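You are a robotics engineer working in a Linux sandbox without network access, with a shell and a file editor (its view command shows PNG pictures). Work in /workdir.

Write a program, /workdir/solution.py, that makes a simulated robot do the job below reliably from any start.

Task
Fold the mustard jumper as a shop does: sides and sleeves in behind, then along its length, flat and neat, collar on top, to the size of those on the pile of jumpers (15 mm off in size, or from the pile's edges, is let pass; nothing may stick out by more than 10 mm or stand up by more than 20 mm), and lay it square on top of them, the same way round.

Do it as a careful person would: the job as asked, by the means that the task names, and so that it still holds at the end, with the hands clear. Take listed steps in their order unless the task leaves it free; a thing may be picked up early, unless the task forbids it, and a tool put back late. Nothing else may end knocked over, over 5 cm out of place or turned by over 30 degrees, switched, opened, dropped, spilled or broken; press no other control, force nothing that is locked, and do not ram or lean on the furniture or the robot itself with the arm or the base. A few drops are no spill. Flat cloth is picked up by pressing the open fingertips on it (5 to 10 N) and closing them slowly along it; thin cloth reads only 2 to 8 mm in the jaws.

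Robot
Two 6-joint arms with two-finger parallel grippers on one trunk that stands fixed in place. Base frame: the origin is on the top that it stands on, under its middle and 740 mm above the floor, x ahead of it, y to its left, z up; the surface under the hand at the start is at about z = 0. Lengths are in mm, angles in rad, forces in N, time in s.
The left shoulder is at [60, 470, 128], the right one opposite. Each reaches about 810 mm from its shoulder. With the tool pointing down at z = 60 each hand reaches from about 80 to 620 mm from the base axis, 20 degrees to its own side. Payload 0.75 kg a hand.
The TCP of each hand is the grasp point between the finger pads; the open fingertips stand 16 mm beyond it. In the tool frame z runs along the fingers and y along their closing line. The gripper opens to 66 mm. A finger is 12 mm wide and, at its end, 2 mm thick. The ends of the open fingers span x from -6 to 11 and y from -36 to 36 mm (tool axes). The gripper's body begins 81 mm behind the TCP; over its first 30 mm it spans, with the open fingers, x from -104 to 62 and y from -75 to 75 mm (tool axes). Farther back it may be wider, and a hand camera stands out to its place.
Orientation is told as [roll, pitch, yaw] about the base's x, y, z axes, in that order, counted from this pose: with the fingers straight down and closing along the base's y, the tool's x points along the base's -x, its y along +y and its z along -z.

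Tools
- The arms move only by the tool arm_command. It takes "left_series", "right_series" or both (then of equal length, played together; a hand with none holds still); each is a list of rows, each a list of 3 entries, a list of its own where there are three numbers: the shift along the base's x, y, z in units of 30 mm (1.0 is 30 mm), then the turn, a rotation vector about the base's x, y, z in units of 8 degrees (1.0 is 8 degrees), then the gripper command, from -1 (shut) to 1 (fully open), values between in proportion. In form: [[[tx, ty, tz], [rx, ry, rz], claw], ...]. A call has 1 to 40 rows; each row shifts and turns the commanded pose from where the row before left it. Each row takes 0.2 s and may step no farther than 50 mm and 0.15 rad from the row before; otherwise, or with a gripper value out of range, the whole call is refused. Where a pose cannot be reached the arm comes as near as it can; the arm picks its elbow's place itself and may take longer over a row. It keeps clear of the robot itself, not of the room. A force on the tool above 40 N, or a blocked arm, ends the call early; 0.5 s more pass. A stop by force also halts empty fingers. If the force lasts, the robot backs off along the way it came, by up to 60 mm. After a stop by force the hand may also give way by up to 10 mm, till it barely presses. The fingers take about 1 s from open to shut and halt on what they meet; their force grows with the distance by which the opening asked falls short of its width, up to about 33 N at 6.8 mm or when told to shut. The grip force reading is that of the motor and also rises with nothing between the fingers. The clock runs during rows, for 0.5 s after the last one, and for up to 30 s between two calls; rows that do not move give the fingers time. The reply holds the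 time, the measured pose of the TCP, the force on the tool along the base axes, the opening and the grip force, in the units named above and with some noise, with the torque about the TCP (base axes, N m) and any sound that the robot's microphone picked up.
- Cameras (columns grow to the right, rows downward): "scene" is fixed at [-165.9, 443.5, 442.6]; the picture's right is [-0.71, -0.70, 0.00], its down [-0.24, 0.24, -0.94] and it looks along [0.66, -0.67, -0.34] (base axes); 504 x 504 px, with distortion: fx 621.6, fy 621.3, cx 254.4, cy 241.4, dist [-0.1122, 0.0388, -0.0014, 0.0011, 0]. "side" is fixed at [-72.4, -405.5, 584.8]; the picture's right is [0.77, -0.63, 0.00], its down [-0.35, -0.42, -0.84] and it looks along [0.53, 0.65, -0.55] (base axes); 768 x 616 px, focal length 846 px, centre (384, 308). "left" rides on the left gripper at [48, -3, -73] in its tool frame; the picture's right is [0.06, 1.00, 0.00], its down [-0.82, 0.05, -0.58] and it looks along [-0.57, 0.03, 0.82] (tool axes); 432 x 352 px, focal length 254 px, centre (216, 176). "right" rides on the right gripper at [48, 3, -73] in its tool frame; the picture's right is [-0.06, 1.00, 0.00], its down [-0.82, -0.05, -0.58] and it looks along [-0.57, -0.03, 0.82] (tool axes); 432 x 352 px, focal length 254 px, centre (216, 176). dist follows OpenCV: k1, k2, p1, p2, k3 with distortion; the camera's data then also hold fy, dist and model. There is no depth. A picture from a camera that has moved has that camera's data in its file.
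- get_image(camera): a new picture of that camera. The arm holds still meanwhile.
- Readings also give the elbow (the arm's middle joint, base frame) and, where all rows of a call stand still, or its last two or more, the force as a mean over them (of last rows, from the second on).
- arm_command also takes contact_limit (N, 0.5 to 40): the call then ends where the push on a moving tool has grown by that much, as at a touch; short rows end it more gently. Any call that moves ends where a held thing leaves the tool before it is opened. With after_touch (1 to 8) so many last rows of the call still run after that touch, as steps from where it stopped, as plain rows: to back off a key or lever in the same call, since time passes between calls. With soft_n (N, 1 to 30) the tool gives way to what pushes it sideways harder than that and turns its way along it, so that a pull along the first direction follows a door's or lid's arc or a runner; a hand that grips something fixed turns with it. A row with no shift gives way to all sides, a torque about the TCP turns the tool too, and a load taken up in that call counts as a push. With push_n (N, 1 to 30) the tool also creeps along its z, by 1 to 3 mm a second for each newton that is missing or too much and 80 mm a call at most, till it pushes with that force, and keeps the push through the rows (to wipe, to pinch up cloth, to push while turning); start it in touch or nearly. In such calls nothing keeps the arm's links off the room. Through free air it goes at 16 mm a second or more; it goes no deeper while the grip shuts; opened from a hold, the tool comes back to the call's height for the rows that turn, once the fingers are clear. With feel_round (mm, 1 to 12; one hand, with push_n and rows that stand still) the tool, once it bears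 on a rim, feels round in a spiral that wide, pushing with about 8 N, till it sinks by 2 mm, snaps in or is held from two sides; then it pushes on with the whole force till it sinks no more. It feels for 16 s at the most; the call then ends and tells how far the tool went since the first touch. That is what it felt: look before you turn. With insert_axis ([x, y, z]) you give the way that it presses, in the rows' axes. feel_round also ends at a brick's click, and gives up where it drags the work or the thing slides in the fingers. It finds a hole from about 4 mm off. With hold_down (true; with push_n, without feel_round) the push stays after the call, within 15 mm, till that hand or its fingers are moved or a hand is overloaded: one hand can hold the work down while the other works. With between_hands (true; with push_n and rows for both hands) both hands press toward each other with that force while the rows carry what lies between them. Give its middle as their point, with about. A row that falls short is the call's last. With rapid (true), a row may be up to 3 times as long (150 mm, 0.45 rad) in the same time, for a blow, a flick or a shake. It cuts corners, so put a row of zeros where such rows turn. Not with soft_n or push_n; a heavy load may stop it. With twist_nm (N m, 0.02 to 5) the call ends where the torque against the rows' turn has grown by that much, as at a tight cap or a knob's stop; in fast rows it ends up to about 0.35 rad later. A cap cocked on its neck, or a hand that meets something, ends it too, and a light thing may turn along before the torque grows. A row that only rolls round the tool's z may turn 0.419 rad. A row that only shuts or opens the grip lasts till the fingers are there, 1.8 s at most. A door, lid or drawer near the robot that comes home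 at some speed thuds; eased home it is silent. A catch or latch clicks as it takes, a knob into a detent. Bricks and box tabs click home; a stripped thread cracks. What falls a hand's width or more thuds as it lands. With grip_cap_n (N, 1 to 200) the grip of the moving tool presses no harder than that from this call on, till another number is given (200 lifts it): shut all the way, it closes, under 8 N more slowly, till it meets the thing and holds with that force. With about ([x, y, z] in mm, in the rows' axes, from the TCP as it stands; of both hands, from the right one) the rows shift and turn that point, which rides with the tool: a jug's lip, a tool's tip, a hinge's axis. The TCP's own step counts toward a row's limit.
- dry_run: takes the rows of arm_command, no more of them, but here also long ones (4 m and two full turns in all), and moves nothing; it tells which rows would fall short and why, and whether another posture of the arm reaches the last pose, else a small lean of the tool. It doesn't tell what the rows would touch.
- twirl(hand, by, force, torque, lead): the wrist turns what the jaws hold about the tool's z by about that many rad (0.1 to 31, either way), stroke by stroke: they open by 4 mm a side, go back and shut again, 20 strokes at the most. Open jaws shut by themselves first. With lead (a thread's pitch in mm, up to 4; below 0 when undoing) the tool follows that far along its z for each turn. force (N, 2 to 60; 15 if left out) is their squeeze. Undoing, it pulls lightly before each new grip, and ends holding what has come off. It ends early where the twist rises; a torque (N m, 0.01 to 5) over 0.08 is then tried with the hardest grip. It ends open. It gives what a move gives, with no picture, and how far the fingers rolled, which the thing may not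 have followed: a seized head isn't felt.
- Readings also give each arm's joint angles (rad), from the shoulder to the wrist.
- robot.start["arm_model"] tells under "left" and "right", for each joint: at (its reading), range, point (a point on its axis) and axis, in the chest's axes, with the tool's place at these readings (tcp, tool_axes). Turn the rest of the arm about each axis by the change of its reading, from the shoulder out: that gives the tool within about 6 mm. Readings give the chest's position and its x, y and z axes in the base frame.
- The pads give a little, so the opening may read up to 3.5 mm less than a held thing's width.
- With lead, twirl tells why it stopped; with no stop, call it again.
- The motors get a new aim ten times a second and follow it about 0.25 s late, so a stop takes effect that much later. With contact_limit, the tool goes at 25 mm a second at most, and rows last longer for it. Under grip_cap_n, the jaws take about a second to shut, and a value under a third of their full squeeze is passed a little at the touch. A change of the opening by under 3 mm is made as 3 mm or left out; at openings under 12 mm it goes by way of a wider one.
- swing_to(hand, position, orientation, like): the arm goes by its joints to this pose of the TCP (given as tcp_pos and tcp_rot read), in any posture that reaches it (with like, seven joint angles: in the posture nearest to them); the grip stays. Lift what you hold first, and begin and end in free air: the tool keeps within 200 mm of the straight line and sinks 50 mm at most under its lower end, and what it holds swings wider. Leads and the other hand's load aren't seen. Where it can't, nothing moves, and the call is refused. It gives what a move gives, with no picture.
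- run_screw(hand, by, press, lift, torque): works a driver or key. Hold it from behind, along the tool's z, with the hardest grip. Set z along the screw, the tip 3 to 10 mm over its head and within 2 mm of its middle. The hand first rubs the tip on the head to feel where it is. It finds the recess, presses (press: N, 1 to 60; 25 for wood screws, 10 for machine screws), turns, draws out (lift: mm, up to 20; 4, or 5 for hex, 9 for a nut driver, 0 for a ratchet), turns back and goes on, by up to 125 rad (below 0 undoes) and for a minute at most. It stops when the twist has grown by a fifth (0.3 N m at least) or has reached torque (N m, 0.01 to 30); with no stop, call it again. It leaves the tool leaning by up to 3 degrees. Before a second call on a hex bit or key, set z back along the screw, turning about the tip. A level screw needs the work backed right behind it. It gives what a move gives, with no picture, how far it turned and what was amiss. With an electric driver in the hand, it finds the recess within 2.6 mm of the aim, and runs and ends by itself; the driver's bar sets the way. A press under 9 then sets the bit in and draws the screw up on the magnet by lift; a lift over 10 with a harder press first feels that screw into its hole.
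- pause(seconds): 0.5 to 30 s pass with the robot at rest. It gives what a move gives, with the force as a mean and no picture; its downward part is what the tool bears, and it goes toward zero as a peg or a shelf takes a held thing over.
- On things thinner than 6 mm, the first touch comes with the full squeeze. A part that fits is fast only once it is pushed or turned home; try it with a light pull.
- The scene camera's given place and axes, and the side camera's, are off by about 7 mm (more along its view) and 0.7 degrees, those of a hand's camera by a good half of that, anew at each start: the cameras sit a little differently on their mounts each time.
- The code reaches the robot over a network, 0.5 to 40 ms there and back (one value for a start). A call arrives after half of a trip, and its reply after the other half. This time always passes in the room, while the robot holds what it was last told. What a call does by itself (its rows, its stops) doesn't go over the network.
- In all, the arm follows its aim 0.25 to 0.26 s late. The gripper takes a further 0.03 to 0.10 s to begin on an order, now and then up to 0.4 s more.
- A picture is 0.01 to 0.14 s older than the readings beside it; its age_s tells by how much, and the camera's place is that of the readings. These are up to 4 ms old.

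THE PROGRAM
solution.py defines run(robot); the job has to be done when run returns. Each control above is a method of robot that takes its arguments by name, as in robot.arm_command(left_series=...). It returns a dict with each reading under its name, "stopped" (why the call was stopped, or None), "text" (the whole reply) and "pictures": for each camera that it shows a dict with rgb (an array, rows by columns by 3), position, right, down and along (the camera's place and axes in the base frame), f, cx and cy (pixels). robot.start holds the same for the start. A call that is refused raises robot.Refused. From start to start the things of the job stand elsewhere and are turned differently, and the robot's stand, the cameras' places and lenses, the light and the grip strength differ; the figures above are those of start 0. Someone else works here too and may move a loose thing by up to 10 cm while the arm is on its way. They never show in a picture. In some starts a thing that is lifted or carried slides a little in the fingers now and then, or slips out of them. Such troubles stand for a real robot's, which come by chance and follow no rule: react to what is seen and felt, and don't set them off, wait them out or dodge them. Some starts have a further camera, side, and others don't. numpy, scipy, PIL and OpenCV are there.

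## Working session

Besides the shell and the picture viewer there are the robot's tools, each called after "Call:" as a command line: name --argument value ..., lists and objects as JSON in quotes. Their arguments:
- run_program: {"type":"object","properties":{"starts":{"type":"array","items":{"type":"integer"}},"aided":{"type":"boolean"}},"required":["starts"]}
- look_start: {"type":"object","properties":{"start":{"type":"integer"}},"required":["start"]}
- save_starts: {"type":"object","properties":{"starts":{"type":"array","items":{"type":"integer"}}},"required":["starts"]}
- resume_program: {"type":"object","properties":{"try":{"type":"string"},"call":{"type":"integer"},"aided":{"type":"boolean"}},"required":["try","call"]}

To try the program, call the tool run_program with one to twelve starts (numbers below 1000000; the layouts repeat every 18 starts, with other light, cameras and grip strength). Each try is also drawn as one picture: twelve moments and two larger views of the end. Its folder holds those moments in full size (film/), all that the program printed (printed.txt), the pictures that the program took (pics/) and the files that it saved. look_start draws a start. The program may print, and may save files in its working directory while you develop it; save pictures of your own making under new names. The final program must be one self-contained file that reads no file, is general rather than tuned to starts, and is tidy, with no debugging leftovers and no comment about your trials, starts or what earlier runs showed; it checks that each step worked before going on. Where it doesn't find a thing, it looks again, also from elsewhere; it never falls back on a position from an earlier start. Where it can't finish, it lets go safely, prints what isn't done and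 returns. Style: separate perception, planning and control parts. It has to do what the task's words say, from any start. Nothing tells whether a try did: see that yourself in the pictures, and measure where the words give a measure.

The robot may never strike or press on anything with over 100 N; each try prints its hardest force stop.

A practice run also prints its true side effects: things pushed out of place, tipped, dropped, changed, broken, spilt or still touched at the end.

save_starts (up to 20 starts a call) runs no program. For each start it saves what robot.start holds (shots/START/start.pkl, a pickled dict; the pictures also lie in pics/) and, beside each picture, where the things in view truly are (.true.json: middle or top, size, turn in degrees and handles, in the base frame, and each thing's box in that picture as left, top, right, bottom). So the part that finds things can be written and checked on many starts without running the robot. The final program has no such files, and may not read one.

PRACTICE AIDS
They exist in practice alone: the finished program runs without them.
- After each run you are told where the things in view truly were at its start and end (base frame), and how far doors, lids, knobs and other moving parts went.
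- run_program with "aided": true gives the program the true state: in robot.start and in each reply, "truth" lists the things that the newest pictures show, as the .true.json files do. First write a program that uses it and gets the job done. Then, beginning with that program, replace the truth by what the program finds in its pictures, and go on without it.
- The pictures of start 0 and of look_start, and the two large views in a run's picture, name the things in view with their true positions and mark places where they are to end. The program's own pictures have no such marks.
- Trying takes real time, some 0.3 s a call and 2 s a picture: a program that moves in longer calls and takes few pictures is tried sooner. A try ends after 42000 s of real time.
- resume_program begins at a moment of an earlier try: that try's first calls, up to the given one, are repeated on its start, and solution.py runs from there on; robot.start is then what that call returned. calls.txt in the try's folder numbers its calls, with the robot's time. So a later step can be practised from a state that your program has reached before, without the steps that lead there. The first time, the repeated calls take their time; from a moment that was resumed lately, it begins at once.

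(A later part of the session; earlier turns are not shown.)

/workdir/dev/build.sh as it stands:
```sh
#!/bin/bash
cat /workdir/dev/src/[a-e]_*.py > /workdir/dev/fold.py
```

```bash
cd /workdir/dev; cat src/a_base.py src/c_planning.py
```

```text
"""Fold the mustard jumper as a shop does and lay it square on the pile.

The jumper lies face down. Its sleeves and sides are folded in, then the hem goes over the
collar. The packet is turned round, hung from its fold by both hands and draped on the pile,
which brings the collar on top. Only one arm reaches the pile's place, so the pile is slid
nearer for that and pushed back afterwards.

Lengths are in mm, forces in N, and angles in degrees except for joints and rotation vectors.
"""
import re
from contextlib import suppress
from dataclasses import dataclass, replace

import cv2
import numpy as np
from scipy.ndimage import map_coordinates
from scipy.optimize import least_squares
from scipy.spatial.transform import Rotation

HANDS = ("left", "right")
SIDE = {"left": 1, "right": -1}
HAND_ON = {1: "left", -1: "right"}


class Setback(Exception):
    """A move went wrong in a way that a new look and another try may mend."""


class Unfinished(Exception):
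    """The job cannot be taken any further."""


# ---------------------------------------------------------------------------------------------
# Geometry
# ---------------------------------------------------------------------------------------------

def direction(heading):
    return np.array([np.cos(np.radians(heading)), np.sin(np.radians(heading))])


def bearing(vector):
    return np.degrees(np.arctan2(vector[1], vector[0]))


def wrapped(angle, period=360):
    return (angle + period / 2) % period - period / 2


def unit(vector):
    return np.asarray(vector, float) / np.linalg.norm(vector)


def rotation(vector):
    angle = np.linalg.norm(vector)
    if angle < 1e-12:
        return np.eye(3)
    x, y, z = np.asarray(vector) / angle
    cross = np.array([[0, -z, y], [z, 0, -x], [-y, x, 0]])
    return np.eye(3) + np.sin(angle) * cross + (1 - np.cos(angle)) * cross @ cross


def turn_between(start, end):
    return Rotation.from_matrix(end @ start.T).as_rotvec()


def densified(corners, step):
    edges = zip(corners, np.roll(corners, -1, axis=0))
    return np.vstack([np.linspace(a, b, int(np.linalg.norm(b - a) / step) + 1, endpoint=False)
                      for a, b in edges])


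@dataclass(frozen=True)
class Frame:
    """A place on the table; u runs along its heading and v to the left of that."""
    x: float
    y: float
    heading: float

    @property
    def origin(self):
        return np.array([self.x, self.y])

    @property
    def axes(self):
        return np.array([direction(self.heading), direction(self.heading + 90)])

    def world(self, uv):
        return self.origin + np.asarray(uv) @ self.axes

    def local(self, xy):
        return (np.asarray(xy) - self.origin) @ self.axes.T

    def moved(self, u=0.0, v=0.0, turn=0.0):
        return Frame(*self.world([u, v]), self.heading + turn)

    def toward(self, goal, share):
        return Frame(*(self.origin + share * (goal.origin - self.origin)),
                     self.heading + share * (goal.heading - self.heading))

    def is_near(self, other, distance, angle):
        return (np.linalg.norm(other.origin - self.origin) <= distance
                and abs(other.heading - self.heading) <= angle)

    def pose(self, uv, z, turn=0.0, pitch=0.0, roll=0.0):
        return pose(self.world(uv), z, self.heading + turn, pitch, roll)


@dataclass(frozen=True)
class Box:
    """A rectangle round the origin of a frame, at the height of its outline."""
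    frame: Frame
    length: float
    width: float
    height: float

    def distance(self, xy):
        beyond = np.abs(self.frame.local(xy)) - [self.length / 2, self.width / 2]
        return beyond.max(axis=-1)


class Shape:
    """A closed outline, with the signed distance to it (negative inside)."""
    MARGIN = 160

    def __init__(self, points):
        self.points = np.asarray(points, float)
        self.corner = np.floor(self.points.min(axis=0)) - self.MARGIN
        size = (self.points.max(axis=0) + self.MARGIN - self.corner).astype(int)
        inside = np.zeros(size, np.uint8)
        polygon = np.round((self.points - self.corner)[:, ::-1] * 16).astype(np.int32)
        cv2.fillPoly(inside, [polygon], 1, shift=4)
        self.centroid = self.corner + np.argwhere(inside).mean(axis=0)
        field = (cv2.distanceTransform(1 - inside, cv2.DIST_L2, cv2.DIST_MASK_PRECISE)
                 - cv2.distanceTransform(inside, cv2.DIST_L2, cv2.DIST_MASK_PRECISE))
        self.field = cv2.GaussianBlur(field, (0, 0), 1.0).astype(float)

    def distance(self, xy):
        cells = np.moveaxis(np.asarray(xy) - self.corner, -1, 0)
        return map_coordinates(self.field, cells, order=1, mode="nearest")

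    def across(self, frame, u):
        """The lowest and highest v of the outline at this u."""
        return self._span(frame.local(self.points), u)

    def along(self, frame, v):
        """The lowest and highest u of the outline at this v."""
        return self._span(frame.local(self.points)[:, ::-1], v)

    @staticmethod
    def _span(points, at):
        cut = points[np.abs(points[:, 0] - at) < 4, 1]
        if len(cut) == 0:
            raise Setback("the jumper's outline is not as expected")
        return np.array([cut.min(), cut.max()])


# ---------------------------------------------------------------------------------------------
# Arm model
# ---------------------------------------------------------------------------------------------

FINGERS_DOWN = np.diag([-1.0, 1.0, -1.0])
FINGERTIPS = np.array([2.5, 0.0, 16.0])     # from the TCP, in tool axes
CAMERA_TO_TIPS = np.array([-45.5, 0.0, 89.0])
WRIST_TO_TIPS = 216
UPPER_ARM, FOREARM = 306, 300
EASY_REACH = 575                            # shoulder to wrist
FULL_OPENING = 66
MOVING_JOINTS = [0, 1, 3, 4, 5, 6]
SAGGING_JOINTS = [1, 2, 4]
JOINT_MARGINS = np.array([[0.03, 0.03, 0.35, 0.03, 0.03, 0.03], [-0.03] * 6])
# Likely size of an arm's errors: joint offsets, sag under load, the camera's shift and turn.
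ERROR_SIZES = np.array([0.04] * 6 + [0.004] * 3 + [4.0] * 3 + [0.01] * 3)


def pose(xy, z, heading, pitch=0.0, roll=0.0):
    """A wish for the fingertips. The hand's camera looks toward the heading; pitch points
    the fingers that way and roll to the left of it."""
    return np.array([xy[0], xy[1], z, heading, pitch, roll], float)


def raised(wish, z):
    return np.r_[wish[:2], z, wish[3:]]


def tool_axes(heading, pitch, roll):
    return Rotation.from_euler("ZXY", [heading, roll, -pitch], degrees=True).as_matrix() \
        @ FINGERS_DOWN


class Arm:
    """Kinematics of one arm, with the errors that lie between its readings and the truth."""

    def __init__(self, start, hand):
        model, chest = start["arm_model"][hand], np.array(start["chest position"])
        self.hand = hand
        self.rest = np.array(model["at"])[MOVING_JOINTS]
        self.limits = np.array(model["range"])[MOVING_JOINTS]
        self.pivots = np.array(model["point"])[MOVING_JOINTS] + chest
        self.hinges = np.array([unit(model["axis"][j]) for j in MOVING_JOINTS])
        self.rest_tcp = np.array(model["tcp"]) + chest
        self.rest_axes = Rotation.from_matrix(np.array(model["tool_axes"]).T).as_matrix()
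        self.shoulder = self.pivots[1]
        self.errors = np.zeros(len(ERROR_SIZES))
        self.read(start)

    def read(self, reply):
        self.posture = {"position": reply[self.hand + "_tcp_pos"],
                        "orientation": reply[self.hand + "_tcp_rot"],
                        "like": reply[self.hand + "_joint angles"]}
        self.joints = np.array(self.posture["like"])[MOVING_JOINTS]
        self.read_tcp = np.array(self.posture["position"])
        turn = Rotation.from_euler("xyz", self.posture["orientation"])
        self.read_axes = turn.as_matrix() @ FINGERS_DOWN
        self.gap = reply[self.hand + "_finger_gap"]
        self.support = reply[self.hand + "_force"][2]
        self.correct(self.errors)

    def correct(self, errors):
        self.errors = errors
        tcp, self.axes = self.truly(self.read_tcp, self.read_axes, self.joints, errors)
        self.tips = tcp + self.axes @ FINGERTIPS

    def chain(self, joints):
        """TCP, tool axes, and each joint's pivot and hinge."""
        turn, shift, pivots, hinges = np.eye(3), np.zeros(3), [], []
        for hinge, pivot, angle in zip(self.hinges, self.pivots, joints - self.rest):
            pivots.append(turn @ pivot + shift)
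            hinges.append(turn @ hinge)
            step = rotation(hinge * angle)
            shift = turn @ (pivot - step @ pivot) + shift
            turn = turn @ step
        return turn @ self.rest_tcp + shift, turn @ self.rest_axes, np.array(pivots), \
            np.array(hinges)

    def offsets(self, joints, errors):
        """True joint angles less the read ones."""
        tcp, axes, pivots, hinges = self.chain(joints)
        masses = np.array([(pivots[1] + pivots[2]) / 2, (pivots[2] + pivots[4]) / 2,
                           tcp + axes @ [10, 0, -110]])
        weights = np.array([8.0, 8.0, 9.0])
        offsets = errors[:6].copy()
        for first, joint in enumerate(SAGGING_JOINTS):
            lever = weights[first:] @ (masses[first:] - pivots[joint]) / 1000
            offsets[joint] += errors[6 + first] * (hinges[joint] @ [-lever[1], lever[0], 0])
        return offsets

    def truly(self, position, axes, joints, errors):
        """Where something on the hand truly is, given where it is read to be."""
        read_tcp, read_axes = self.chain(joints)[:2]
        true_tcp, true_axes = self.chain(joints + self.offsets(joints, errors))[:2]
        turn = true_axes @ read_axes.T
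        return true_tcp + turn @ (position - read_tcp), turn @ axes

    def command_for(self, tips, axes, joints):
        """The TCP, axes and joints to ask for so that the fingertips truly get there, or as near
        as the joints' ranges let them."""
        tcp = tips - axes @ FINGERTIPS
        offsets = self.offsets(joints, self.errors)
        low, high = self.limits.T + offsets + JOINT_MARGINS
        joints = np.clip(joints + offsets, low, high)
        for _ in range(60):
            now, now_axes, pivots, hinges = self.chain(joints)
            miss = np.r_[tcp - now, 200 * turn_between(now_axes, axes)]
            if np.linalg.norm(miss) < 0.2:
                break
            jacobian = np.vstack([np.cross(hinges, now - pivots).T, 200 * hinges.T])
            jacobian *= np.where(jacobian.T @ miss > 0, joints < high, joints > low)
            step = np.linalg.solve(jacobian.T @ jacobian + 100 * np.eye(6), jacobian.T @ miss)
            joints = np.clip(joints + step / max(1, np.abs(step).max() / 0.3), low, high)
        joints = joints - self.offsets(joints, self.errors)
        return *self.chain(joints)[:2], joints

    def stretch(self, wish):
        """Distance from the shoulder to the wrist."""
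        wrist = wish[:3] - WRIST_TO_TIPS * tool_axes(*wish[3:])[:, 2]
        return np.linalg.norm(wrist - self.shoulder)

    def leaned(self, wish):
        """The tool axes nearest to the wish that are in reach and clear the table."""
        pitch, roll = np.meshgrid(wish[4] + np.arange(-45, 56), wish[5] + np.arange(-75, 76))
        a, b = np.radians(pitch), np.radians(roll)
        fingers = np.stack([np.sin(a), np.cos(a) * np.sin(b), -np.cos(a) * np.cos(b)], -1)
        fingers = fingers @ rotation([0, 0, np.radians(wish[3])]).T
        wrist = wish[:3] - WRIST_TO_TIPS * fingers - self.shoulder
        stretch = np.linalg.norm(wrist, axis=-1)
        radius = np.linalg.norm(wrist[..., :2], axis=-1)
        elbow = (stretch ** 2 + FOREARM ** 2 - UPPER_ARM ** 2) / (2 * FOREARM * stretch)
        slope = np.arctan2(wrist[..., 2], radius) - np.arccos(np.clip(elbow, -1, 1))
        outward = (wrist[..., :2] * fingers[..., :2]).sum(-1) / radius
        bend = np.arccos(np.clip(np.cos(slope) * outward + np.sin(slope) * fingers[..., 2], -1, 1))
        body = (max(wish[2], 0) - 75 * np.abs(np.sin(b))
                + (97 * np.cos(a) + np.minimum(104 * np.sin(a), -62 * np.sin(a))) * np.cos(b))
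        breaches = ((stretch - EASY_REACH) / 4, (bend - 2.05) / 0.02, (170 - radius) / 10,
                    (14 - body) / 3)
        cost = ((pitch - wish[4]) / 35) ** 2 + ((roll - wish[5]) / 15) ** 2 \
            + sum(np.maximum(0, breach) ** 2 for breach in breaches)
        best = np.unravel_index(cost.argmin(), cost.shape)
        return tool_axes(wish[3], pitch[best], roll[best])


# ---------------------------------------------------------------------------------------------
# Planning
# ---------------------------------------------------------------------------------------------

WORK_X = 140                    # where the neck lies best for both hands
PARKING = Frame(290, -155, -3)  # where the packet waits for the pile
# Between these places of the pile both hands reach over it without leaning further.
LOADING = Frame(305, 155, -12), Frame(345, 160, -24)
SPLAY = 30                      # two hands that work side by side lean apart by this
SLEEVE_CREASE = -11             # its heading in the jumper's frame
FOLDED_SLEEVE_REACH = 220
WAIST = 336
# The cloth that a crease and its pinch use up.
SLEEVE_SLACK, SHOULDER_SLACK, LENGTH_SLACK = 30, 16, 22
HEM_TAPER = 6                   # the waist goes farther in, to stay hidden under the chest
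SPREAD = 3                      # the packet widens by this when it is turned over
# The packet is pinched this far from its fold and its middle. The bite is deep, with the outer
# finger rolled down to the table, so that it holds the inner layers too while the packet hangs.
FOLD_GRIP = (19, 54)
# Once the packet is laid down, its fold lies this far beyond each hand's pinch.
FOLD_OVERHANG = {"left": 49, "right": 45}
DRIFT = -2                      # it lands this far to the left of the hands' middle
PUSH_BEND = 0.18                # a pushed pile follows curves up to this, in degrees a mm
CALIBRATION_POSES = ((-90, 150, 260, 0, -15, -15), (-60, 130, 250, 50, -20, -20),
                     (-130, 120, 170, 10, 20, -20), (-70, 230, 230, -60, 0, 0),
                     (70, 150, 200, -120, -10, 15), (20, 260, 150, -90, 15, 0))
# The fold's way up from the table, as (u, v, z, roll), and down onto the pile, as (u, z, roll).
LIFT = ((0, 0, 8, 16), (3, 0, 40, 11), (18, 0, 90, 5), (42, 0, 140, 0), (56, 0, 180, 0),
        (62, 15, 212, 0), (50, 65, 250, 0))
DRAPE = ((-148, 126, 0), (-98, 124, 6), (-55, 104, 14), (-30, 82, 20), (-11, 58, 26), (0, 34, 30))


@dataclass
class Carry:
    """Each hand pinches at the first pose of its way and lets go at the last."""
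    ways: dict
    opening: float
    withdraw: tuple = (0, 0, 18)
    release: float = 22


def mirrored(wish, side):
    return np.asarray(wish, float) * [1, side, 1, side, 1, side]


def calibration_poses(centre):
    return [{hand: mirrored(wish, SIDE[hand]) + [centre[0], centre[1] / 2, 0, 0, 0, 0]
             for hand in HANDS} for wish in CALIBRATION_POSES]


def survey_pose(arm, frame, half_width, stagger):
    """Above the hand's own edge of the jumper, or as near to that as the arm reaches. The hands
    are staggered, so that each sees past its fingers to one end."""
    side = SIDE[arm.hand]
    ahead = stagger * side * (1 if frame.y > 0 else -1)
    wish = frame.pose((ahead, side * half_width), 330, -side * 90, -2)
    while arm.stretch(wish) > EASY_REACH - 5 and wish[2] > 200:
        wish += [0, 8 * np.sign(arm.shoulder[1] - wish[1]), -6, 0, 0, 0]
    return wish


def uncrossed(wishes):
    """The same poses, with each hand drawn out to its own side of the other."""
    if len(wishes) < 2:
        return wishes
    gap = wishes["left"][1] - wishes["right"][1]
    outward = max(0, 110 - gap / 2) if gap < 90 else 0
    return {hand: wish + [0, SIDE[hand] * outward, 0, 0, 0, 0] for hand, wish in wishes.items()}


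def aside_pose(hand, middle_y):
    return pose((290, middle_y + SIDE[hand] * 360), 260, -SIDE[hand] * 90)


def overhead_poses(arm, frame, z, offsets, half_size=135):
    """Poses with the camera at these offsets over the frame and all round it in view."""
    def poses(heading):
        for offset in offsets:
            pitch = -np.degrees(np.arctan2(half_size + offset, z - 90))
            camera = np.r_[frame.origin + offset * direction(heading), z]
            tips = camera + tool_axes(heading, pitch, 0) @ CAMERA_TO_TIPS
            yield pose(tips, tips[2], heading, pitch)

    def awkwardness(heading):
        twist = abs(heading - bearing(frame.origin - arm.shoulder[:2]))
        lean = max(np.linalg.norm(turn_between(arm.leaned(wish), tool_axes(*wish[3:])))
                   for wish in poses(heading))
        return np.degrees(lean) + 0.01 * abs(heading) + max(0, twist - 140)

    return list(poses(min((frame.heading + turn for turn in (-180, -90, 0, 90)), key=awkwardness)))


def arch(start, end, height, power, count):
    """A way over a crease, flatter than a half circle so that the cloth stays slack. The hand
    rolls only on the way down."""
    angles = np.linspace(0, np.pi, count + 1)
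    radii = (np.abs(np.cos(angles)) ** power + np.sin(angles) ** power) ** (-1 / power)
    way = np.linspace(start, end, count + 1)
    way[:, :2] = (start[:2] + end[:2]) / 2 - np.outer(radii * np.cos(angles), (end - start)[:2] / 2)
    way[:, 2] += height * radii * np.sin(angles)
    way[:, 5] = np.interp(angles / np.pi, [0.4, 0.9], [start[5], end[5]])
    return way


def sleeve_fold(shape, frame, side):
    """The cuff goes across the back, over a crease through the armpit."""
    points = frame.local(shape.points) * [1, side]
    root = ARMPIT + [-48, 18]
    lengths = np.linalg.norm(points - root, axis=1) * (points[:, 1] > FOLDED_SLEEVE_REACH - 20)
    cuff = points[lengths > lengths.max() - 8].mean(axis=0)
    pick = cuff - 7 * unit(cuff - root)
    normal = direction(SLEEVE_CREASE + 90)
    span = 2 * (pick - ARMPIT) @ normal - SLEEVE_SLACK
    place = pick - span * normal
    way = arch(frame.pose(pick * [1, side], 4, -side * 40),
               frame.pose(place * [1, side], 14, side * (40 + 2 * SLEEVE_CREASE), 0, side * 35),
               0.24 * span, 1.7, 14)
    beyond_cuff = direction(frame.heading + side * (2 * SLEEVE_CREASE - 50))
    return Carry({HAND_ON[side]: way}, 30, (*20 * beyond_cuff, 12))


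def side_fold(shape, frame, side, width, last):
    """The far hand takes the shoulder, the near one the waist. The first crease lies half the
    width from the middle, and the last one the whole width from the first."""
    points = frame.local(shape.points) * [1, side]
    shoulder = points[np.argmax(points @ direction(135)), 0] + 14
    ways = {}
    for hand, u, slack, z, turn, roll in ((HAND_ON[-side], shoulder, SHOULDER_SLACK, 24, 38, 30),
                                          (HAND_ON[side], WAIST, -HEM_TAPER, 16, 0, 8)):
        far_edge, edge = np.sort(side * shape.across(frame, u))
        crease = width + far_edge if last else width / 2 + np.clip((far_edge + edge) / 4, -6, 6)
        v = edge - 8
        span = max(2 * (v - crease) - slack, 50)
        ways[hand] = arch(frame.pose((u, side * v), 4, side * turn),
                          frame.pose((u, side * (v - span)), z, -side * turn, 0, side * roll),
                          0.4 * span, 1.6, 10)
    return Carry(ways, 26, (*-8 * side * frame.axes[1], 18))


def length_fold(shape, frame, length):
    """Both corners of the hem go up to the collar."""
    top = frame.local(shape.points)[:, 0].min()
    edges = shape.across(frame, 340)
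    ways = {}
    for hand, side in SIDE.items():
        v = side * ((side * edges).max() - 16)
        hem = shape.along(frame, v)[1] - 9
        span = 2 * (hem - top - length) - LENGTH_SLACK
        ways[hand] = arch(frame.pose((hem, v), 4, -side * 90, SPLAY),
                          frame.pose((hem - span, v), 30, -side * 90, SPLAY, side * 15),
                          0.38 * span, 1.5, 16)
    return Carry(ways, 32, (*-14 * frame.axes[0], 10))


def gliding(start, goal, grips, z):
    """Ways for hands that stay at their (u, v) while the frame goes from start to goal."""
    count = int(max(np.linalg.norm(goal.origin - start.origin) / 15,
                    abs(goal.heading - start.heading) / 5)) + 2
    frames = [start.toward(goal, share) for share in np.linspace(0, 1, count)]
    return {hand: np.array([frame.pose(uv, z, turn, pitch) for frame in frames])
            for hand, (uv, turn, pitch) in grips.items()}


def side_by_side(u, v, half_gap):
    return {hand: ((u, v + side * half_gap), -side * 90, SPLAY) for hand, side in SIDE.items()}


def pull(shape, frame, goal):
    """Two pressing hands draw the jumper toward the goal by its leading edge."""
    along, across = frame.local(goal.origin)
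    if abs(along) > max(0.8 * abs(across), 20):
        u = 65 if along < 0 else 310
        grips = side_by_side(u, shape.across(frame, u).mean(), 65)
        goal = frame.moved(along, np.clip(across, -0.7 * abs(along), 0.7 * abs(along)),
                           goal.heading - frame.heading)
    else:
        side = 1 if across > 0 else -1
        v = side * (min((side * shape.across(frame, u)).max() for u in (90, 280)) - 40)
        far = 1 if frame.toward(goal, 0.5).world((280, v))[1] > 0 else -1
        grips = {HAND_ON[far]: ((280, v), -far * 90, 20), HAND_ON[-far]: ((90, v), far * 90, 20)}
    return gliding(frame, goal, grips, 8), goal


def turning_stroke(packet, goal):
    """Two pressing hands take the packet toward the goal, by a quarter turn at the most."""
    strokes = np.ceil(max(abs(goal.heading - packet.heading), 1) / 90)
    end = packet.toward(goal, 1 / strokes)
    end = replace(end, x=max(end.x, goal.x))
    turn = end.heading - packet.heading
    return gliding(replace(packet, heading=-turn / 2), replace(end, heading=turn / 2),
                   side_by_side(0, 0, 58), 22), end


def push_course(start, goal):
    """A pushed pile goes square to the pushed face, so it has to be steered to its goal.
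    Gives the way that face looks, the curve's bends at both ends, and how badly they serve."""
    chord = goal.origin - start.origin
    length, turn = np.linalg.norm(chord), goal.heading - start.heading
    face = 90 * round(wrapped(bearing(chord) - start.heading - turn / 2) / 90)
    slant = wrapped(bearing(chord) - start.heading - face)
    first, last = np.meshgrid(*[np.linspace(-PUSH_BEND, PUSH_BEND, 41) * length] * 2)
    cost = (length * np.radians((2 * first + last) / 6 - slant)) ** 2 \
        + ((first + last) / 2 - turn) ** 2 + 1000 * (first ** 2 + last ** 2) / length ** 2
    return face, first.flat[cost.argmin()], last.flat[cost.argmin()], cost.min()


def loading_place(home):
    """The pile's frame for loading, turned so that one push takes it home again."""
    places = [Frame.toward(*LOADING, share) for share in np.linspace(0, 1, 7)]
    return min(places, key=lambda place: push_course(place, home)[-1])


def pile_push(start, goal, half_size):
    """The left hand's way behind one face of the pile, and where that takes the pile."""
    face, first, last, _ = push_course(start, goal)
    chord = goal.origin - start.origin
    shares = np.linspace(0, 1, int(np.linalg.norm(chord) / 15) + 2)
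    headings = start.heading + first * shares + (last - first) * shares ** 2 / 2
    steps = direction(face + (headings[1:] + headings[:-1]) / 2).T
    course = np.vstack([np.zeros(2), np.cumsum(steps, axis=0)])
    course *= chord @ course[-1] / (course[-1] @ course[-1])
    frames = [Frame(*(start.origin + xy), heading) for xy, heading in zip(course, headings)]
    behind = -direction(face) * half_size
    lean = (face, 32) if face in (0, -90) else (face - 180 * np.sign(face), -32)
    way = [frame.pose(behind, 6, *lean) for frame in frames]
    clear = [frame.pose(behind - 42 * direction(face), 6, *lean) for frame in (start, frames[-1])]
    return np.array([clear[0], *way, clear[1]]), frames[-1]


def over_far_edge(pile, z):
    return {hand: pile.frame.pose((pile.length / 2, side * 55), z, -side * 90, SPLAY)
            for hand, side in SIDE.items()}


def transfer(shape, packet, pile, pile_top, far_edges):
    """The packet hangs from its fold and is trailed over the pile, collar first."""
    frame = packet.frame
    middle = shape.across(frame, -packet.length / 2 + 25).mean()
    inset, half_gap = FOLD_GRIP
    hanging = pile_top + packet.length + 15
    ways = {}
    for hand, side in SIDE.items():
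        grip = middle + side * half_gap
        fold = shape.along(frame, grip)[0] + inset
        way = [frame.pose((fold + u, grip + v), z, -side * 90, SPLAY, side * roll)
               for u, v, z, roll in LIFT]
        release = far_edges[hand] - FOLD_OVERHANG[hand]
        course = [(-115, -150, hanging, 0), (-135, -55, hanging - 10, 0),
                  (-135, 0, pile_top + 133, 0)]
        course += [(release + u, 0, pile_top + z, trail) for u, z, trail in DRAPE]
        beside = side * (half_gap - 1) - DRIFT
        way += [pile.pose((u, v + beside), z, -side * 90, SPLAY, -side * trail)
                for u, v, z, trail in course]
        ways[hand] = np.array(way)
    return Carry(ways, 60, (*28 * pile.axes[0], 20), 35)


def pats(frame, z):
    """Places for both hands to press the packet flat: at its fold, then in its middle."""
    return [{hand: frame.pose((u, side * 55), z, -side * 90, SPLAY) for hand, side in SIDE.items()}
            for u in (45, -10)]


def nudges(frame, bulges, half_width, depth, z):
    """Two rounds of ways on which both hands close in on the sides and rise as they draw back.
    Where a side bulges they go this deep, at last with a fingertip on its farthest point."""
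    rounds = [{}, {}]
    for hand, side in SIDE.items():
        own = bulges[side * bulges[:, 1] > 0]
        points, end = (own, half_width - depth) if len(own) else (bulges, half_width + 6)
        peak = np.clip(points[np.abs(points[:, 1]).argmax(), 0], -66, 66)
        for ways, inward in zip(rounds, (FULL_OPENING, FULL_OPENING / 2)):
            u = peak - np.copysign(inward, peak)
            ways[hand] = [frame.pose((u, side * v), z + lift, -side * 90, 10) for v, lift in (
                (half_width + 42, 0), (half_width + 22, 0), (end, 0), (end + 8, 22),
                (half_width + 42, 22))]
    return rounds
```

```bash
cd /workdir/dev; cat src/d_control.py
```

```text
# ---------------------------------------------------------------------------------------------
# Control
# ---------------------------------------------------------------------------------------------

ROW_SHIFT, ROW_TURN, ROWS_PER_CALL = 49, 0.147, 40
SHIFT_UNIT, TURN_UNIT = 30, np.radians(8)
OUT_OF_REACH = re.compile(r"(left|right) hand out of reach\D*(\d+)")
SHORTFALLS = 4                  # so many rows out of reach end a move
SAG = 6                         # a hand comes to rest this far below what its motors are told
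CLEAR_HEIGHT = 130
HOVER = 75
EMPTY_GAP = 0.9
JOINT_FRICTION = 8              # shows as a force though the hand touches nothing


class Hands:
    """Moves the true fingertips of both arms."""

    def __init__(self, robot):
        self.robot = robot
        self.arms = {hand: Arm(robot.start, hand) for hand in HANDS}
        self.opening = dict.fromkeys(HANDS, FULL_OPENING)
        self.command = {hand: (arm.read_tcp, arm.read_axes) for hand, arm in self.arms.items()}
        self.aim, self.trim = {}, {}
        for hand in HANDS:
            self.take_stock(hand)

    def take_stock(self, hand):
        """The aim starts afresh from where the hand is."""
        arm = self.arms[hand]
        heading, roll, pitch = Rotation.from_matrix(arm.axes @ FINGERS_DOWN).as_euler("ZXY", True)
        known = self.aim[hand][3] if hand in self.aim else 0
        self.aim[hand] = pose(arm.tips, arm.tips[2], known + wrapped(heading - known), -pitch, roll)
        self.trim[hand] = np.zeros(6)

    def look(self, hand):
        return View(self.robot.get_image(camera=hand)["pictures"][hand], self.arms[hand])

    def move(self, ways, step=45, opening=None, hold=0):
        """The hands pass their waypoints together."""
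        ways = {hand: np.vstack([self.aim[hand], way]) for hand, way in ways.items()}
        legs = np.diff(np.array(list(ways.values())), axis=1)
        counts = np.maximum(np.linalg.norm(legs[..., :3], axis=-1) / step,
                            np.linalg.norm(legs[..., 3:], axis=-1) / 8).max(axis=0)
        counts = np.maximum(np.ceil(counts - 1e-6), 1).astype(int)
        stations = np.concatenate([leg + np.arange(1, n + 1) / n for leg, n in enumerate(counts)])
        stations = np.r_[stations, [stations[-1]] * hold]
        commands = {}
        for hand, way in ways.items():
            wishes = np.array([np.interp(stations, range(len(way)), part) for part in way.T]).T
            commands[hand] = self._commands(hand, wishes)
            self.aim[hand] = way[-1]
            if opening is not None:
                self.opening[hand] = opening
        self._play(commands)

    def _commands(self, hand, wishes):
        arm, trim = self.arms[hand], self.trim[hand]
        joints, commands = arm.joints, []
        for wish in wishes:
            tcp, axes, joints = arm.command_for(wish[:3] + trim[:3],
                                                rotation(trim[3:]) @ arm.leaned(wish), joints)
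            commands.append((tcp, axes))
        return commands

    def _play(self, commands):
        """A row that is out of reach ends its call; the next call goes on from there."""
        targets = [dict(zip(commands, target)) for target in zip(*commands.values())]
        shortfalls = 0
        while targets and shortfalls < SHORTFALLS:
            rows, targets = self._rows(targets)
            short = self._send(rows[:ROWS_PER_CALL])
            played = min(len(rows), ROWS_PER_CALL, *short.values())
            self.command.update(targets[played - 1])
            targets = targets[played:]
            for hand in short:
                self._anchor(hand)
                shortfalls += 1
        lag = max(np.linalg.norm(self.command[h][0] - self.arms[h].read_tcp) for h in commands)
        if targets or lag > 55:
            self._give_up(commands, "a hand fell short of its aim")

    def _rows(self, targets):
        """Rows that lead through the targets, and what is commanded after each of them."""
        rows, stops = [], [self.command]
        for target in targets:
            steps = {hand: (tcp - stops[-1][hand][0], turn_between(stops[-1][hand][1], axes))
                     for hand, (tcp, axes) in target.items()}
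            parts = int(max(max(np.linalg.norm(shift) / ROW_SHIFT, np.linalg.norm(turn) / ROW_TURN)
                            for shift, turn in steps.values())) + 1
            for _ in range(parts):
                row, stop = {}, {}
                for hand, (shift, turn) in steps.items():
                    still = np.linalg.norm(shift) < 0.3 and np.linalg.norm(turn) < 0.002
                    shift, turn = np.zeros((2, 3)) if still else (shift / parts, turn / parts)
                    tcp, axes = stops[-1][hand]
                    stop[hand] = (tcp + shift, rotation(turn) @ axes)
                    row[hand] = [(shift / SHIFT_UNIT).tolist(), (turn / TURN_UNIT).tolist(),
                                 2 * self.opening[hand] / FULL_OPENING - 1]
                rows.append(row)
                stops.append(stop)
        return rows, stops[1:]

    def _send(self, rows):
        """Gives, for each hand that could not reach a row, the number of that row."""
        hands = list(rows[0])
        try:
            reply = self.robot.arm_command(**{hand + "_series": [row[hand] for row in rows]
                                              for hand in hands})
        except self.robot.Refused as refusal:
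            self._give_up(hands, f"a move was refused: {refusal}")
        for arm in self.arms.values():
            arm.read(reply)
        if reply["stopped"]:
            self._give_up(hands, f"a move was stopped: {reply['stopped']}")
        return {hand: int(row) for hand, row in OUT_OF_REACH.findall(reply["text"])}

    def _anchor(self, hand):
        """After a call that ended early, command the very pose that the hand is in."""
        arm = self.arms[hand]
        with suppress(self.robot.Refused):
            arm.read(self.robot.swing_to(hand=hand, **arm.posture))
        self.command[hand] = (arm.read_tcp - [0, 0, SAG], arm.read_axes)

    def _give_up(self, hands, reason):
        for hand in hands:
            self.take_stock(hand)
            self._anchor(hand)
        raise Setback(reason)

    def travel(self, goals, hold=0):
        """Up into free air, clear of each other, and to the goals with open fingers."""
        def free(wishes):
            return {hand: raised(wish, max(wish[2], CLEAR_HEIGHT)) for hand, wish in wishes.items()}

        here = {hand: self.aim[hand] for hand in goals}
        stops = [here]
        for stop in (free(here), uncrossed(free(here)), uncrossed(free(goals)), free(goals), goals):
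            if any(np.any(stop[hand] != stops[-1][hand]) for hand in goals):
                stops.append(stop)
        self.move({hand: [stop[hand] for stop in stops[1:] or stops] for hand in goals},
                  opening=FULL_OPENING, hold=hold)

    def grip(self, hands, opening):
        self.move({hand: self.aim[hand] for hand in hands}, opening=opening)

    def settle(self, hands, tolerance=1.5):
        """Trim away the soft joints' miss over the table."""
        for _ in range(3):
            late = {}
            for hand in hands:
                arm, aim = self.arms[hand], self.aim[hand]
                shift = (aim[:3] - arm.tips) * [1, 1, 0]
                turn = turn_between(arm.axes, arm.leaned(aim))
                if max(np.linalg.norm(shift), 50 * np.linalg.norm(turn)) > tolerance:
                    limit = np.repeat([15, 0.06], 3)
                    self.trim[hand] = np.clip(self.trim[hand] + np.r_[shift, 0.7 * turn],
                                              -limit, limit)
                    late[hand] = aim
            if not late:
                return
            self.move(late)

    def level(self, heights):
        """Bring the fingertips to these heights, whatever the joints give."""
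        for _ in range(3):
            misses = {hand: z - self.arms[hand].tips[2] for hand, z in heights.items()}
            late = {hand: raised(self.aim[hand], self.aim[hand][2] + np.clip(miss, -10, 10))
                    for hand, miss in misses.items() if abs(miss) > 2.5}
            if not late:
                return
            self.move(late)

    def press(self, goals, force, opening):
        """From above the goals, the fingertips come down till they press with this force."""
        self.move({hand: raised(goal, goal[2] + 14) for hand, goal in goals.items()}, step=22,
                  opening=opening)
        self.settle(goals)
        free = {hand: self.arms[hand].support for hand in goals}
        self.move({hand: raised(goal, goal[2] + 1) for hand, goal in goals.items()}, step=7)
        while True:
            lower = {}
            for hand, goal in goals.items():
                arm, aim = self.arms[hand], self.aim[hand]
                push = arm.support - free[hand]
                if arm.tips[2] < goal[2] + 7:
                    push = max(push, arm.tips[2] - aim[2] - 14)
                else:
                    push -= JOINT_FRICTION
                if push < force and aim[2] > goal[2] - 35:
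                    step = np.interp(np.linalg.norm(arm.tips - arm.shoulder), [380, 600], [2.5, 6])
                    lower[hand] = raised(aim, aim[2] - step)
            if not lower:
                return
            self.move(lower)

    def holding(self, hands):
        return all(self.arms[hand].gap > EMPTY_GAP for hand in hands)

    def pinch(self, plan, force):
        """Pinch the cloth at the ways' starts; a hand that misses it tries farther in."""
        empty = plan.ways
        for inward in (0, 6, 12):
            if inward:
                self.let_go(empty, plan.opening)
            self.press({hand: way[0] + np.r_[inward * unit((way[3] - way[0])[:2]), 0, 0, 0, 0]
                        for hand, way in empty.items()}, force, plan.opening)
            self.grip(empty, 0)
            self.grip(empty, 0)
            empty = {hand: way for hand, way in plan.ways.items() if not self.holding([hand])}
            if not empty:
                return
        raise Setback("the fingers missed the cloth")

    def carry(self, plan, force):
        """Pinch the cloth, take it along the ways and let go; after a mishap, put it back."""
        self.pinch(plan, force)
        for hand, way in plan.ways.items():
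            self.aim[hand] = way[0]
        try:
            self.move({hand: [*way[1:-1], raised(way[-1], way[-1][2] + 8)]
                       for hand, way in plan.ways.items()}, step=25)
            if not self.holding(plan.ways):
                raise Setback("the cloth slipped out of the fingers")
        except Setback:
            self._retrace(plan.ways)
            raise
        self.settle(plan.ways, 3)
        self.level({hand: way[-1][2] for hand, way in plan.ways.items()})
        self.let_go(plan.ways, plan.release, plan.withdraw)

    def _retrace(self, ways):
        if any(self.holding([hand]) for hand in ways):
            misses = sum(np.linalg.norm(way[:, :3] - self.arms[hand].tips, axis=1)
                         for hand, way in ways.items())
            self.move({hand: way[misses.argmin()::-1] for hand, way in ways.items()}, step=25)

    def let_go(self, hands, opening=30, withdraw=(0, 0, 18)):
        self.grip(hands, opening)
        away = np.array([[*withdraw, 0, 0, 0], [*withdraw[:2], 65, 0, 0, 0]])
        self.move({hand: self.aim[hand] + away for hand in hands}, step=17)

    def drag(self, ways, force):
        """Press on something with open fingertips and slide it along the ways."""
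        self.press({hand: way[0] for hand, way in ways.items()}, force, FULL_OPENING)
        self.move({hand: [raised(wish, self.aim[hand][2]) for wish in way[1:]]
                   for hand, way in ways.items()}, step=18)
        self.move({hand: raised(way[-1], way[-1][2] + 60) for hand, way in ways.items()}, step=20)

    def pat(self, goals, force):
        """Press straight down and lift again; gives the heights at which the fingers bore."""
        self.press(goals, force, FULL_OPENING)
        heights = {hand: self.arms[hand].tips[2] for hand in goals}
        self.move({hand: raised(goal, goal[2] + HOVER) for hand, goal in goals.items()}, step=20)
        return heights

    def nudge(self, ways):
        """Line up at the ways' second poses, push slowly on to the third and draw back."""
        self.move({hand: way[:2] for hand, way in ways.items()}, step=20)
        self.settle(ways, 3)
        self.level({hand: way[1][2] for hand, way in ways.items()})
        ways = {hand: np.array(way) + self.aim[hand] - way[1] for hand, way in ways.items()}
        self.move({hand: way[2] for hand, way in ways.items()}, step=8)
        self.move({hand: way[3:] for hand, way in ways.items()}, step=16)

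    def shove(self, hand, way):
        """Push along the way with the open fingertips just clear of the table."""
        arm = self.arms[hand]
        self.travel({hand: raised(way[0], CLEAR_HEIGHT + 40)})
        self.press({hand: way[0]}, 4, FULL_OPENING)
        level = z = min(arm.tips[2], way[0][2]) + 2
        for first in range(1, len(way) - 1, 3):
            self.move({hand: [raised(wish, z) for wish in way[first:-1][:3]]}, step=16)
            if arm.tips[2] > level + 10:
                self.move({hand: raised(way[first - 1], arm.tips[2])}, step=16)
                raise Setback("the fingers ride up what they push")
            z -= np.clip(min(0.7 * (arm.tips[2] - level), 0.4 * (6 - arm.support)), -3, 4)
        self.move({hand: [raised(way[-1], z) for z in (level + 10, CLEAR_HEIGHT + 40)]}, step=25)
```

```bash
cd /workdir/dev; cat src/e_job.py
```

```text
# ---------------------------------------------------------------------------------------------
# The job
# ---------------------------------------------------------------------------------------------

TRIES = 4
PINCH_FORCE, DRAG_FORCE, PILE_FORCE = 6, 5, 19
PACKET_HEIGHT = 12
PILE_RIM = 2                    # the pile's corners stand out this far beyond its sides
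PILE_SHOULDER = 3               # its outline lies this far below a pressing fingertip
STICK_OUT = 10
PILE_GUESSES = ((390, 520), (390, 340), (300, 620), (470, 600))


class Job:
    def __init__(self, robot):
        self.hands = Hands(robot)
        self.frame = None           # the jumper's: at the neck, later in the packet's middle
        self.shape = None           # its outline, as long as nothing has touched it
        self.sleeves_out = [1, -1]
        self.open_sides = [1, -1]
        self.packet = None
        self.pile = self.pile_hue = self.pile_top = self.size = None
        self.home = None            # where the pile stood, once it has been moved
        self.loaded = False
        self.flaws = []

    def steps(self):
        return [("find the jumper", self.calibrate),
                ("measure the pile", self.measure_pile),
                ("fold the left sleeve", lambda: self.fold_sleeve(1)),
                ("fold the right sleeve", lambda: self.fold_sleeve(-1)),
                ("fold the first side", self.fold_side),
                ("fold the second side", self.fold_side),
                ("fold it along its length", self.fold_length),
                ("turn the packet", self.turn_packet),
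                ("bring the pile nearer", self.fetch_pile),
                ("lay the packet on the pile", self.lay_on_pile),
                ("pat it flat", self.pat_flat),
                ("square it up", self.square_up)]

    def persist(self, step):
        """Run a step; after a setback, let go, look afresh and run it again."""
        for tries_left in reversed(range(TRIES)):
            try:
                return step()
            except Setback as setback:
                self.shape = None
                self.free_hands()
                if not tries_left:
                    raise Unfinished(str(setback)) from None

    def free_hands(self):
        for _ in range(TRIES):
            low = [hand for hand in HANDS if self.hands.aim[hand][2] < CLEAR_HEIGHT
                   or self.hands.opening[hand] < FULL_OPENING]
            try:
                if low:
                    self.hands.let_go(low, FULL_OPENING)
                return
            except Setback:
                continue

    # Looking

    def survey(self, centre, half_widths, stagger, z):
        """The jumper's whole outline; if need be, look again from elsewhere."""
        for wider in (0, 50, 130):
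            self.hands.travel({hand: survey_pose(arm, centre, half_widths[SIDE[hand]] + wider,
                                                 stagger)
                               for hand, arm in self.hands.arms.items()}, hold=1)
            shape, seen = mustard_shape([self.hands.look(hand) for hand in HANDS], centre.origin, z)
            if seen > 0.9:
                return shape
            if shape:
                centre = Frame(*shape.centroid, centre.heading)
        raise Setback("the jumper is not wholly in view")

    def look_at_jumper(self):
        if self.shape:
            return
        half_widths = {side: 330 if side in self.sleeves_out else 170 if side in self.open_sides
                       else 130 for side in (1, -1)}
        shape = self.survey(self.frame.moved(180), half_widths, 70, 4 if self.open_sides else 8)
        if self.open_sides:
            self.frame, miss = align(shape, landmarks(self.open_sides), self.frame)
            if miss > 12:
                raise Setback("the jumper does not lie flat")
        else:
            strip = fit_box(lambda z: shape.points, Box(self.frame, 0, 0, 0)).frame
            self.frame = strip.moved(shape.along(strip, 0)[1] - BODY_LENGTH)
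        self.shape = shape

    def look_at_packet(self):
        if not self.shape:
            upright = replace(self.frame, heading=0)
            self.shape = self.survey(upright, {1: 130, -1: 130}, 25, PACKET_HEIGHT)
            self.packet = fit_box(lambda z: self.shape.points, Box(self.frame, 0, 0, 0))
            self.frame = self.packet.frame

    def look_down(self, frame, z, offsets, half_size=135):
        views = []
        for wish in overhead_poses(self.hands.arms["left"], frame, z, offsets, half_size):
            self.hands.travel({"left": wish}, hold=1)
            views.append(self.hands.look("left"))
        return views

    def pile_mask(self, view):
        return view.mustard if self.loaded else view.of_hue(self.pile_hue)

    def find_pile(self):
        for place in PILE_GUESSES:
            view, = self.look_down(Frame(*place, 0), 450, [-40], 200)
            centre, hue = pile_patch(view, view.mustard if self.loaded else view.coloured, 60)
            if centre is not None:
                self.pile_hue = hue
                box = top_box([view], self.pile_mask, Box(Frame(*centre, 0), 0, 0, 60))
                if box:
                    return box
        raise Setback("the pile is not in view")

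    def look_at_pile(self, offsets=(0,)):
        """The top of the pile, seen from right above it."""
        guess = self.pile or self.find_pile()
        for _ in range(3):
            views = self.look_down(guess.frame, guess.height + 315, offsets)
            box = top_box(views, self.pile_mask, guess)
            if box and box.frame.is_near(guess.frame, 35, 45) and min(box.length, box.width) > 120:
                return box, views
            guess = replace(guess, frame=(box or self.find_pile()).frame)
        raise Setback("the top of the pile is not in view")

    def look_at_laid_jumper(self):
        self.stand_aside("right", 100)
        laid, views = self.look_at_pile()
        return laid, views[0]

    def approach(self, ways, mask_of, shape, z):
        """Hover over the ways' starts and make sure that the thing is still there."""
        self.hands.travel({hand: raised(way[0], way[0][2] + HOVER) for hand, way in ways.items()},
                          hold=1)
        views = [self.hands.look(hand) for hand in ways]
        for view, way in zip(views, ways.values()):
            if mismatch(view, mask_of(view), shape, z, way[0][:2]) > 0.1:
                raise Setback("the work is no longer where it was seen")
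        return views

    # Handling

    def stand_aside(self, hand, middle_y):
        self.hands.travel({hand: aside_pose(hand, middle_y)})

    def carry(self, planner, *details):
        """Plan from the survey, then once more from close by, and carry that out."""
        shape, self.shape = self.shape, None
        views = self.approach(planner(shape, *details).ways, lambda view: view.mustard, shape, 8)
        self.hands.carry(planner(refined(shape, views, 5), *details), PINCH_FORCE)

    def drag(self, ways, goal):
        self.approach(ways, lambda view: view.mustard, self.shape, 8)
        self.shape = None
        self.hands.drag(ways, DRAG_FORCE)
        self.frame = goal

    def bring_to(self, goal, y_tolerance):
        for _ in range(3):
            self.look_at_jumper()
            if (abs(self.frame.x - goal.x) < 28 and abs(self.frame.y - goal.y) < y_tolerance
                    and abs(self.frame.heading - goal.heading) < 7):
                return
            self.drag(*pull(self.shape, self.frame, goal))
        self.look_at_jumper()

    # Steps

    def calibrate(self):
        """Find the flat jumper, and learn the arms' errors from its known outline."""
        for centre in (Frame(350, -40, 0), Frame(260, -40, 0), Frame(430, -100, 0)):
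            self.hands.travel({hand: survey_pose(arm, centre, 310, 60)
                               for hand, arm in self.hands.arms.items()}, hold=1)
            views = [self.hands.look(hand) for hand in HANDS]
            shape, _ = mustard_shape(views, centre.origin, FLAT_HEIGHT, carve=False)
            if shape:
                break
        else:
            raise Setback("no mustard jumper is in view")
        frame, _ = align(shape, CUT.points, Frame(*(shape.centroid - CUT.centroid), 0))
        for goals in calibration_poses(frame.world((180, 0))):
            self.hands.travel(goals, hold=1)
            views += [self.hands.look(hand) for hand in HANDS]
        errors, self.frame = calibrate(self.hands.arms, views, frame)
        for hand, arm in self.hands.arms.items():
            arm.correct(errors[hand])

    def measure_pile(self):
        self.pile = None
        self.pile, views = self.look_at_pile((-100, 25))
        if collar_turn(views[-1], self.pile) != 0:
            raise Setback("the pile's collar does not face the robot")
        goal = self.pile.frame.pose((0, 0), self.pile.height + 12)
        self.approach({"left": [goal]}, self.pile_mask, self.pile, self.pile.height)
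        self.pile_top = self.hands.pat({"left": goal}, PINCH_FORCE)["left"]
        self.pile = top_box(views[-1:], self.pile_mask,
                            replace(self.pile, height=self.pile_top - PILE_SHOULDER))
        self.size = self.pile.length, self.pile.width

    def fold_sleeve(self, side):
        self.look_at_jumper()
        if overhang(self.shape, self.frame, side) > FOLDED_SLEEVE_REACH:
            self.stand_aside(HAND_ON[-side], self.frame.y)
            self.carry(sleeve_fold, self.frame, side)
            self.look_at_jumper()
        if overhang(self.shape, self.frame, side) > FOLDED_SLEEVE_REACH:
            raise Setback("the sleeve still lies out")
        self.sleeves_out.remove(side)

    def fold_side(self):
        """The side that lies nearer to the middle of the table goes first."""
        self.look_at_jumper()
        side = min(self.open_sides, key=lambda side: side * (self.frame.y - 8))
        self.bring_to(Frame(WORK_X, -side * 35, 0), 28)
        self.carry(side_fold, self.frame, side, self.size[1] - SPREAD, len(self.open_sides) == 1)
        self.open_sides.remove(side)
        try:
            self.persist(self.look_at_jumper)
            if np.ptp(self.shape.across(self.frame, 250)) > 265 - 50 * (not self.open_sides):
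                raise Setback("the side did not stay folded")
        except Setback:
            self.open_sides.append(side)
            raise

    def fold_length(self):
        self.bring_to(Frame(WORK_X, 0, 0), 60)
        neck = self.frame
        self.carry(length_fold, neck, self.size[0])
        self.frame = neck.moved(85, turn=-180)
        self.persist(self.look_at_packet)
        if self.packet.length > 0.75 * BODY_LENGTH:
            self.frame = neck
            raise Setback("the hem did not stay on the collar")

    def turn_packet(self):
        for _ in range(4):
            self.look_at_packet()
            if self.frame.is_near(PARKING, 35, 15):
                return
            self.drag(*turning_stroke(self.frame, PARKING))
        raise Setback("the packet does not follow the hands")

    def fetch_pile(self):
        self.stand_aside("right", 0)
        for _ in range(3):
            self.pile, _ = self.look_at_pile()
            start = self.pile.frame
            goal = loading_place(self.home or start)
            if start.is_near(goal, 25, 10):
                return
            ways = gliding(start, goal, {"left": ((0, 0), 0, 0)}, self.pile_top + 6)
            self.approach(ways, self.pile_mask, self.pile, self.pile.height)
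            self.home = self.home or start
            self.hands.drag(ways, PILE_FORCE)
            self.pile = replace(self.pile, frame=goal)
        raise Setback("the pile does not follow the hand")

    def lay_on_pile(self):
        self.shape = None
        self.fetch_pile()
        self.hands.travel(over_far_edge(self.pile, self.pile_top + 45), hold=1)
        views = {hand: self.hands.look(hand) for hand in HANDS}
        far_edges = {hand: far_end(view, self.pile_mask(view), self.pile)
                     for hand, view in views.items()}
        self.turn_packet()
        self.carry(transfer, self.packet, self.pile.frame, self.pile_top, far_edges)
        self.loaded = True
        self.pile = replace(self.pile, height=self.pile_top + 22)

    def pat_flat(self):
        for goals in pats(self.pile.frame, self.pile_top + 32):
            self.hands.travel({hand: raised(goal, goal[2] + HOVER) for hand, goal in goals.items()})
            self.hands.pat(goals, PINCH_FORCE)

    def square_up(self):
        """Sides that stand out are nudged in, deeper each time that they spring back."""
        below, half_width = self.pile.frame, self.size[1] / 2 + PILE_RIM + STICK_OUT
        laid, view = self.look_at_laid_jumper()
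        for depth in (9, 13):
            out = bulges(view, self.pile, half_width)
            if len(out) < 3 or not laid.frame.is_near(below, 20, 12):
                break
            rounds = nudges(below, out, half_width, depth, self.pile_top + 13)
            self.approach(rounds[0], self.pile_mask, laid, laid.height)
            for ways in rounds:
                self.hands.nudge(ways)
            laid, view = self.look_at_laid_jumper()
        if not laid.frame.is_near(below, 12, 8) or len(bulges(view, self.pile, half_width + 5)):
            self.flaws.append("the jumper does not lie square on the pile")

    def return_pile(self):
        self.stand_aside("right", 0)
        for tolerance in (15, 20, 25, 35):
            self.pile = replace(self.pile, frame=self.look_at_pile()[0].frame)
            if self.pile.frame.is_near(self.home, tolerance, 15):
                return
            way, reached = pile_push(self.pile.frame, self.home, self.size[1] / 2 + PILE_RIM + 6)
            self.hands.shove("left", way)
            self.pile = replace(self.pile, frame=reached)
        raise Setback("the pile does not go back to its place")

    def clear_hands(self):
        self.hands.travel({hand: aside_pose(hand, 0) for hand in HANDS})

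    def run(self):
        steps = self.steps()
        for index, (name, step) in enumerate(steps):
            if not self.attempt(name, step):
                self.flaws += [f"not begun: {later}" for later, _ in steps[index + 1:]]
                break
        if self.home:
            self.attempt("put the pile back", self.return_pile)
        self.attempt("clear the hands", self.clear_hands)
        print("\n".join(self.flaws) or "The jumper lies folded on the pile.")

    def attempt(self, name, step):
        try:
            self.persist(step)
        except Unfinished as reason:
            self.flaws.append(f"could not {name}: {reason}")
            return False
        return True


def run(robot):
    Job(robot).run()
```

```bash
cd /workdir/dev; ./build.sh; awk 'length>100' fold.py; time OMP_NUM_THREADS=1 python mock.py 3 2>&1 | tail -20; cat score2.py
```

```text
3 [184.0, 0.0] (469,526,-1.0) -> (494,525,-4.5) END ['the jumper does not lie square on the pile'] t 326 real 24 calls 271 drags 5 reseen 0
     length pole 21 right [114. -32. 145.]
     turn pole 12 right [150. -17.  18.]
     lay jump 76 right [ 205. -201.   25.]
     lay clash 2 [403. 196. 102.] [363.  98. 103.]
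     lay pole 1 right [167.  66. 296.]
     return pile 11 left [456. 426.  14.]
"""score2.py RUNS -> extents of the laid jumper against the top slab, from a plain run's pictures."""
import sys,glob,json,numpy as np,cv2,fold as F
class NoArm:
    joints=None; read_axes=np.eye(3); read_tcp=np.zeros(3); errors=np.zeros(15)
    def truly(s,p,a,j,e): return p,a
def view(f):
    d=json.load(open(f[:-4]+'.json')); d['rgb']=cv2.imread(f)[:,:,::-1].copy(); v=F.View(d,NoArm()); v.rgb=cv2.resize(d['rgb'],None,fx=2,fy=2,interpolation=cv2.INTER_CUBIC); v.name=f; return v
ims=[]; o=[]
for run in sorted(sum((glob.glob(f'/workdir/runs/{r}'+('' if 'start' in r else '_start*')) for r in sys.argv[1].split(',')),[]),key=lambda x:int(x.split('start')[-1])):
    name=run.split('start')[-1]; bare=laid=None
    for f in sorted(glob.glob(run+'/pics/*_left.png'))[14:]:
        d=json.load(open(f[:-4]+'.json')); x,y,z=d['position']
        if not(z>340 and 90<y<235 and d['along'][2]<-.85): continue
        v=view(f); g=F.table_grid(v.position[:2],45,3); vis=v.from_above(~v.hidden,g,70)>0
        if (v.from_above(v.of_hue(110),g,70)>0)[vis].mean()>.8: bare=v; laid=None
        elif bare and abs(z-bare.position[2]-27)<14 and np.linalg.norm(v.position[:2]-bare.position[:2])<30 and (v.from_above(v.mustard,g,92)>0)[vis].mean()>.6: laid=v
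    if not laid: print(name,'-'); continue
    # level the camera: the slab's outline gives place and scale
    b=F.top_box([bare],lambda v:v.of_hue(110),F.Box(F.Frame(*bare.position[:2],-15),0,0,65)); k=np.array([b.length/171,b.width/166]); f=b.frame
    G=f.world(F.table_grid(np.zeros(2),125,.5)[::-1,::-1]*k); v=laid; z=92
    P=f.local(v.cast(v.edge(v.mustard),z))/k; P=P[np.abs(P).max(1)<135]
    med=lambda a,s:np.median(s*P[(s*P[:,a]>50)&(np.abs(P[:,1-a])<65),a])
    md=[med(0,-1),med(0,1),med(1,-1),med(1,1)]; ext=[-P[:,0].min(),P[:,0].max(),-P[:,1].min(),P[:,1].max()]
    box=F.fit_box(lambda z:P,F.Box(F.Frame(0,0,0),0,0,0)); prof=[np.ptp(P[np.abs(P[:,0]-u)<5,1]) for u in(-62,-35,0,35,62)]; o.append(md+ext+prof)
    print(name,'near/far/right/left median',np.int_(np.round(md)).tolist(),'max',np.int_(np.round(ext)).tolist(),f'size {md[0]+md[1]:.0f}x{md[2]+md[3]:.0f} ({ext[0]+ext[1]:.0f}x{ext[2]+ext[3]:.0f}) turn {box.frame.heading:.1f} slab {b.length:.0f}x{b.width:.0f} W',np.int_(prof).tolist())
    im=np.dstack([v.from_above(v.rgb[...,c],G,z) for c in range(3)]).copy()
    for h,col in((86,(255,255,255)),(100,(255,0,0)),(71,(0,0,255))):
        a,bb=int(249-2*h),int(249+2*h); cv2.rectangle(im,(a,a),(bb,bb),col,1)
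    im=cv2.resize(im,(350,350),interpolation=cv2.INTER_AREA); cv2.putText(im,name,(4,18),0,.6,(255,0,255),2); ims.append(im)
print('mean',np.mean(o,0).round(1),'sd',np.std(o,0).round(1))
while len(ims)%6: ims.append(ims[0]*0)
cv2.imwrite('/tmp/s.png',np.vstack([np.hstack(ims[i:i+6]) for i in range(0,len(ims),6)])[:,:,::-1])
real	0m24.426s
user	0m23.911s
sys	0m0.607s
```

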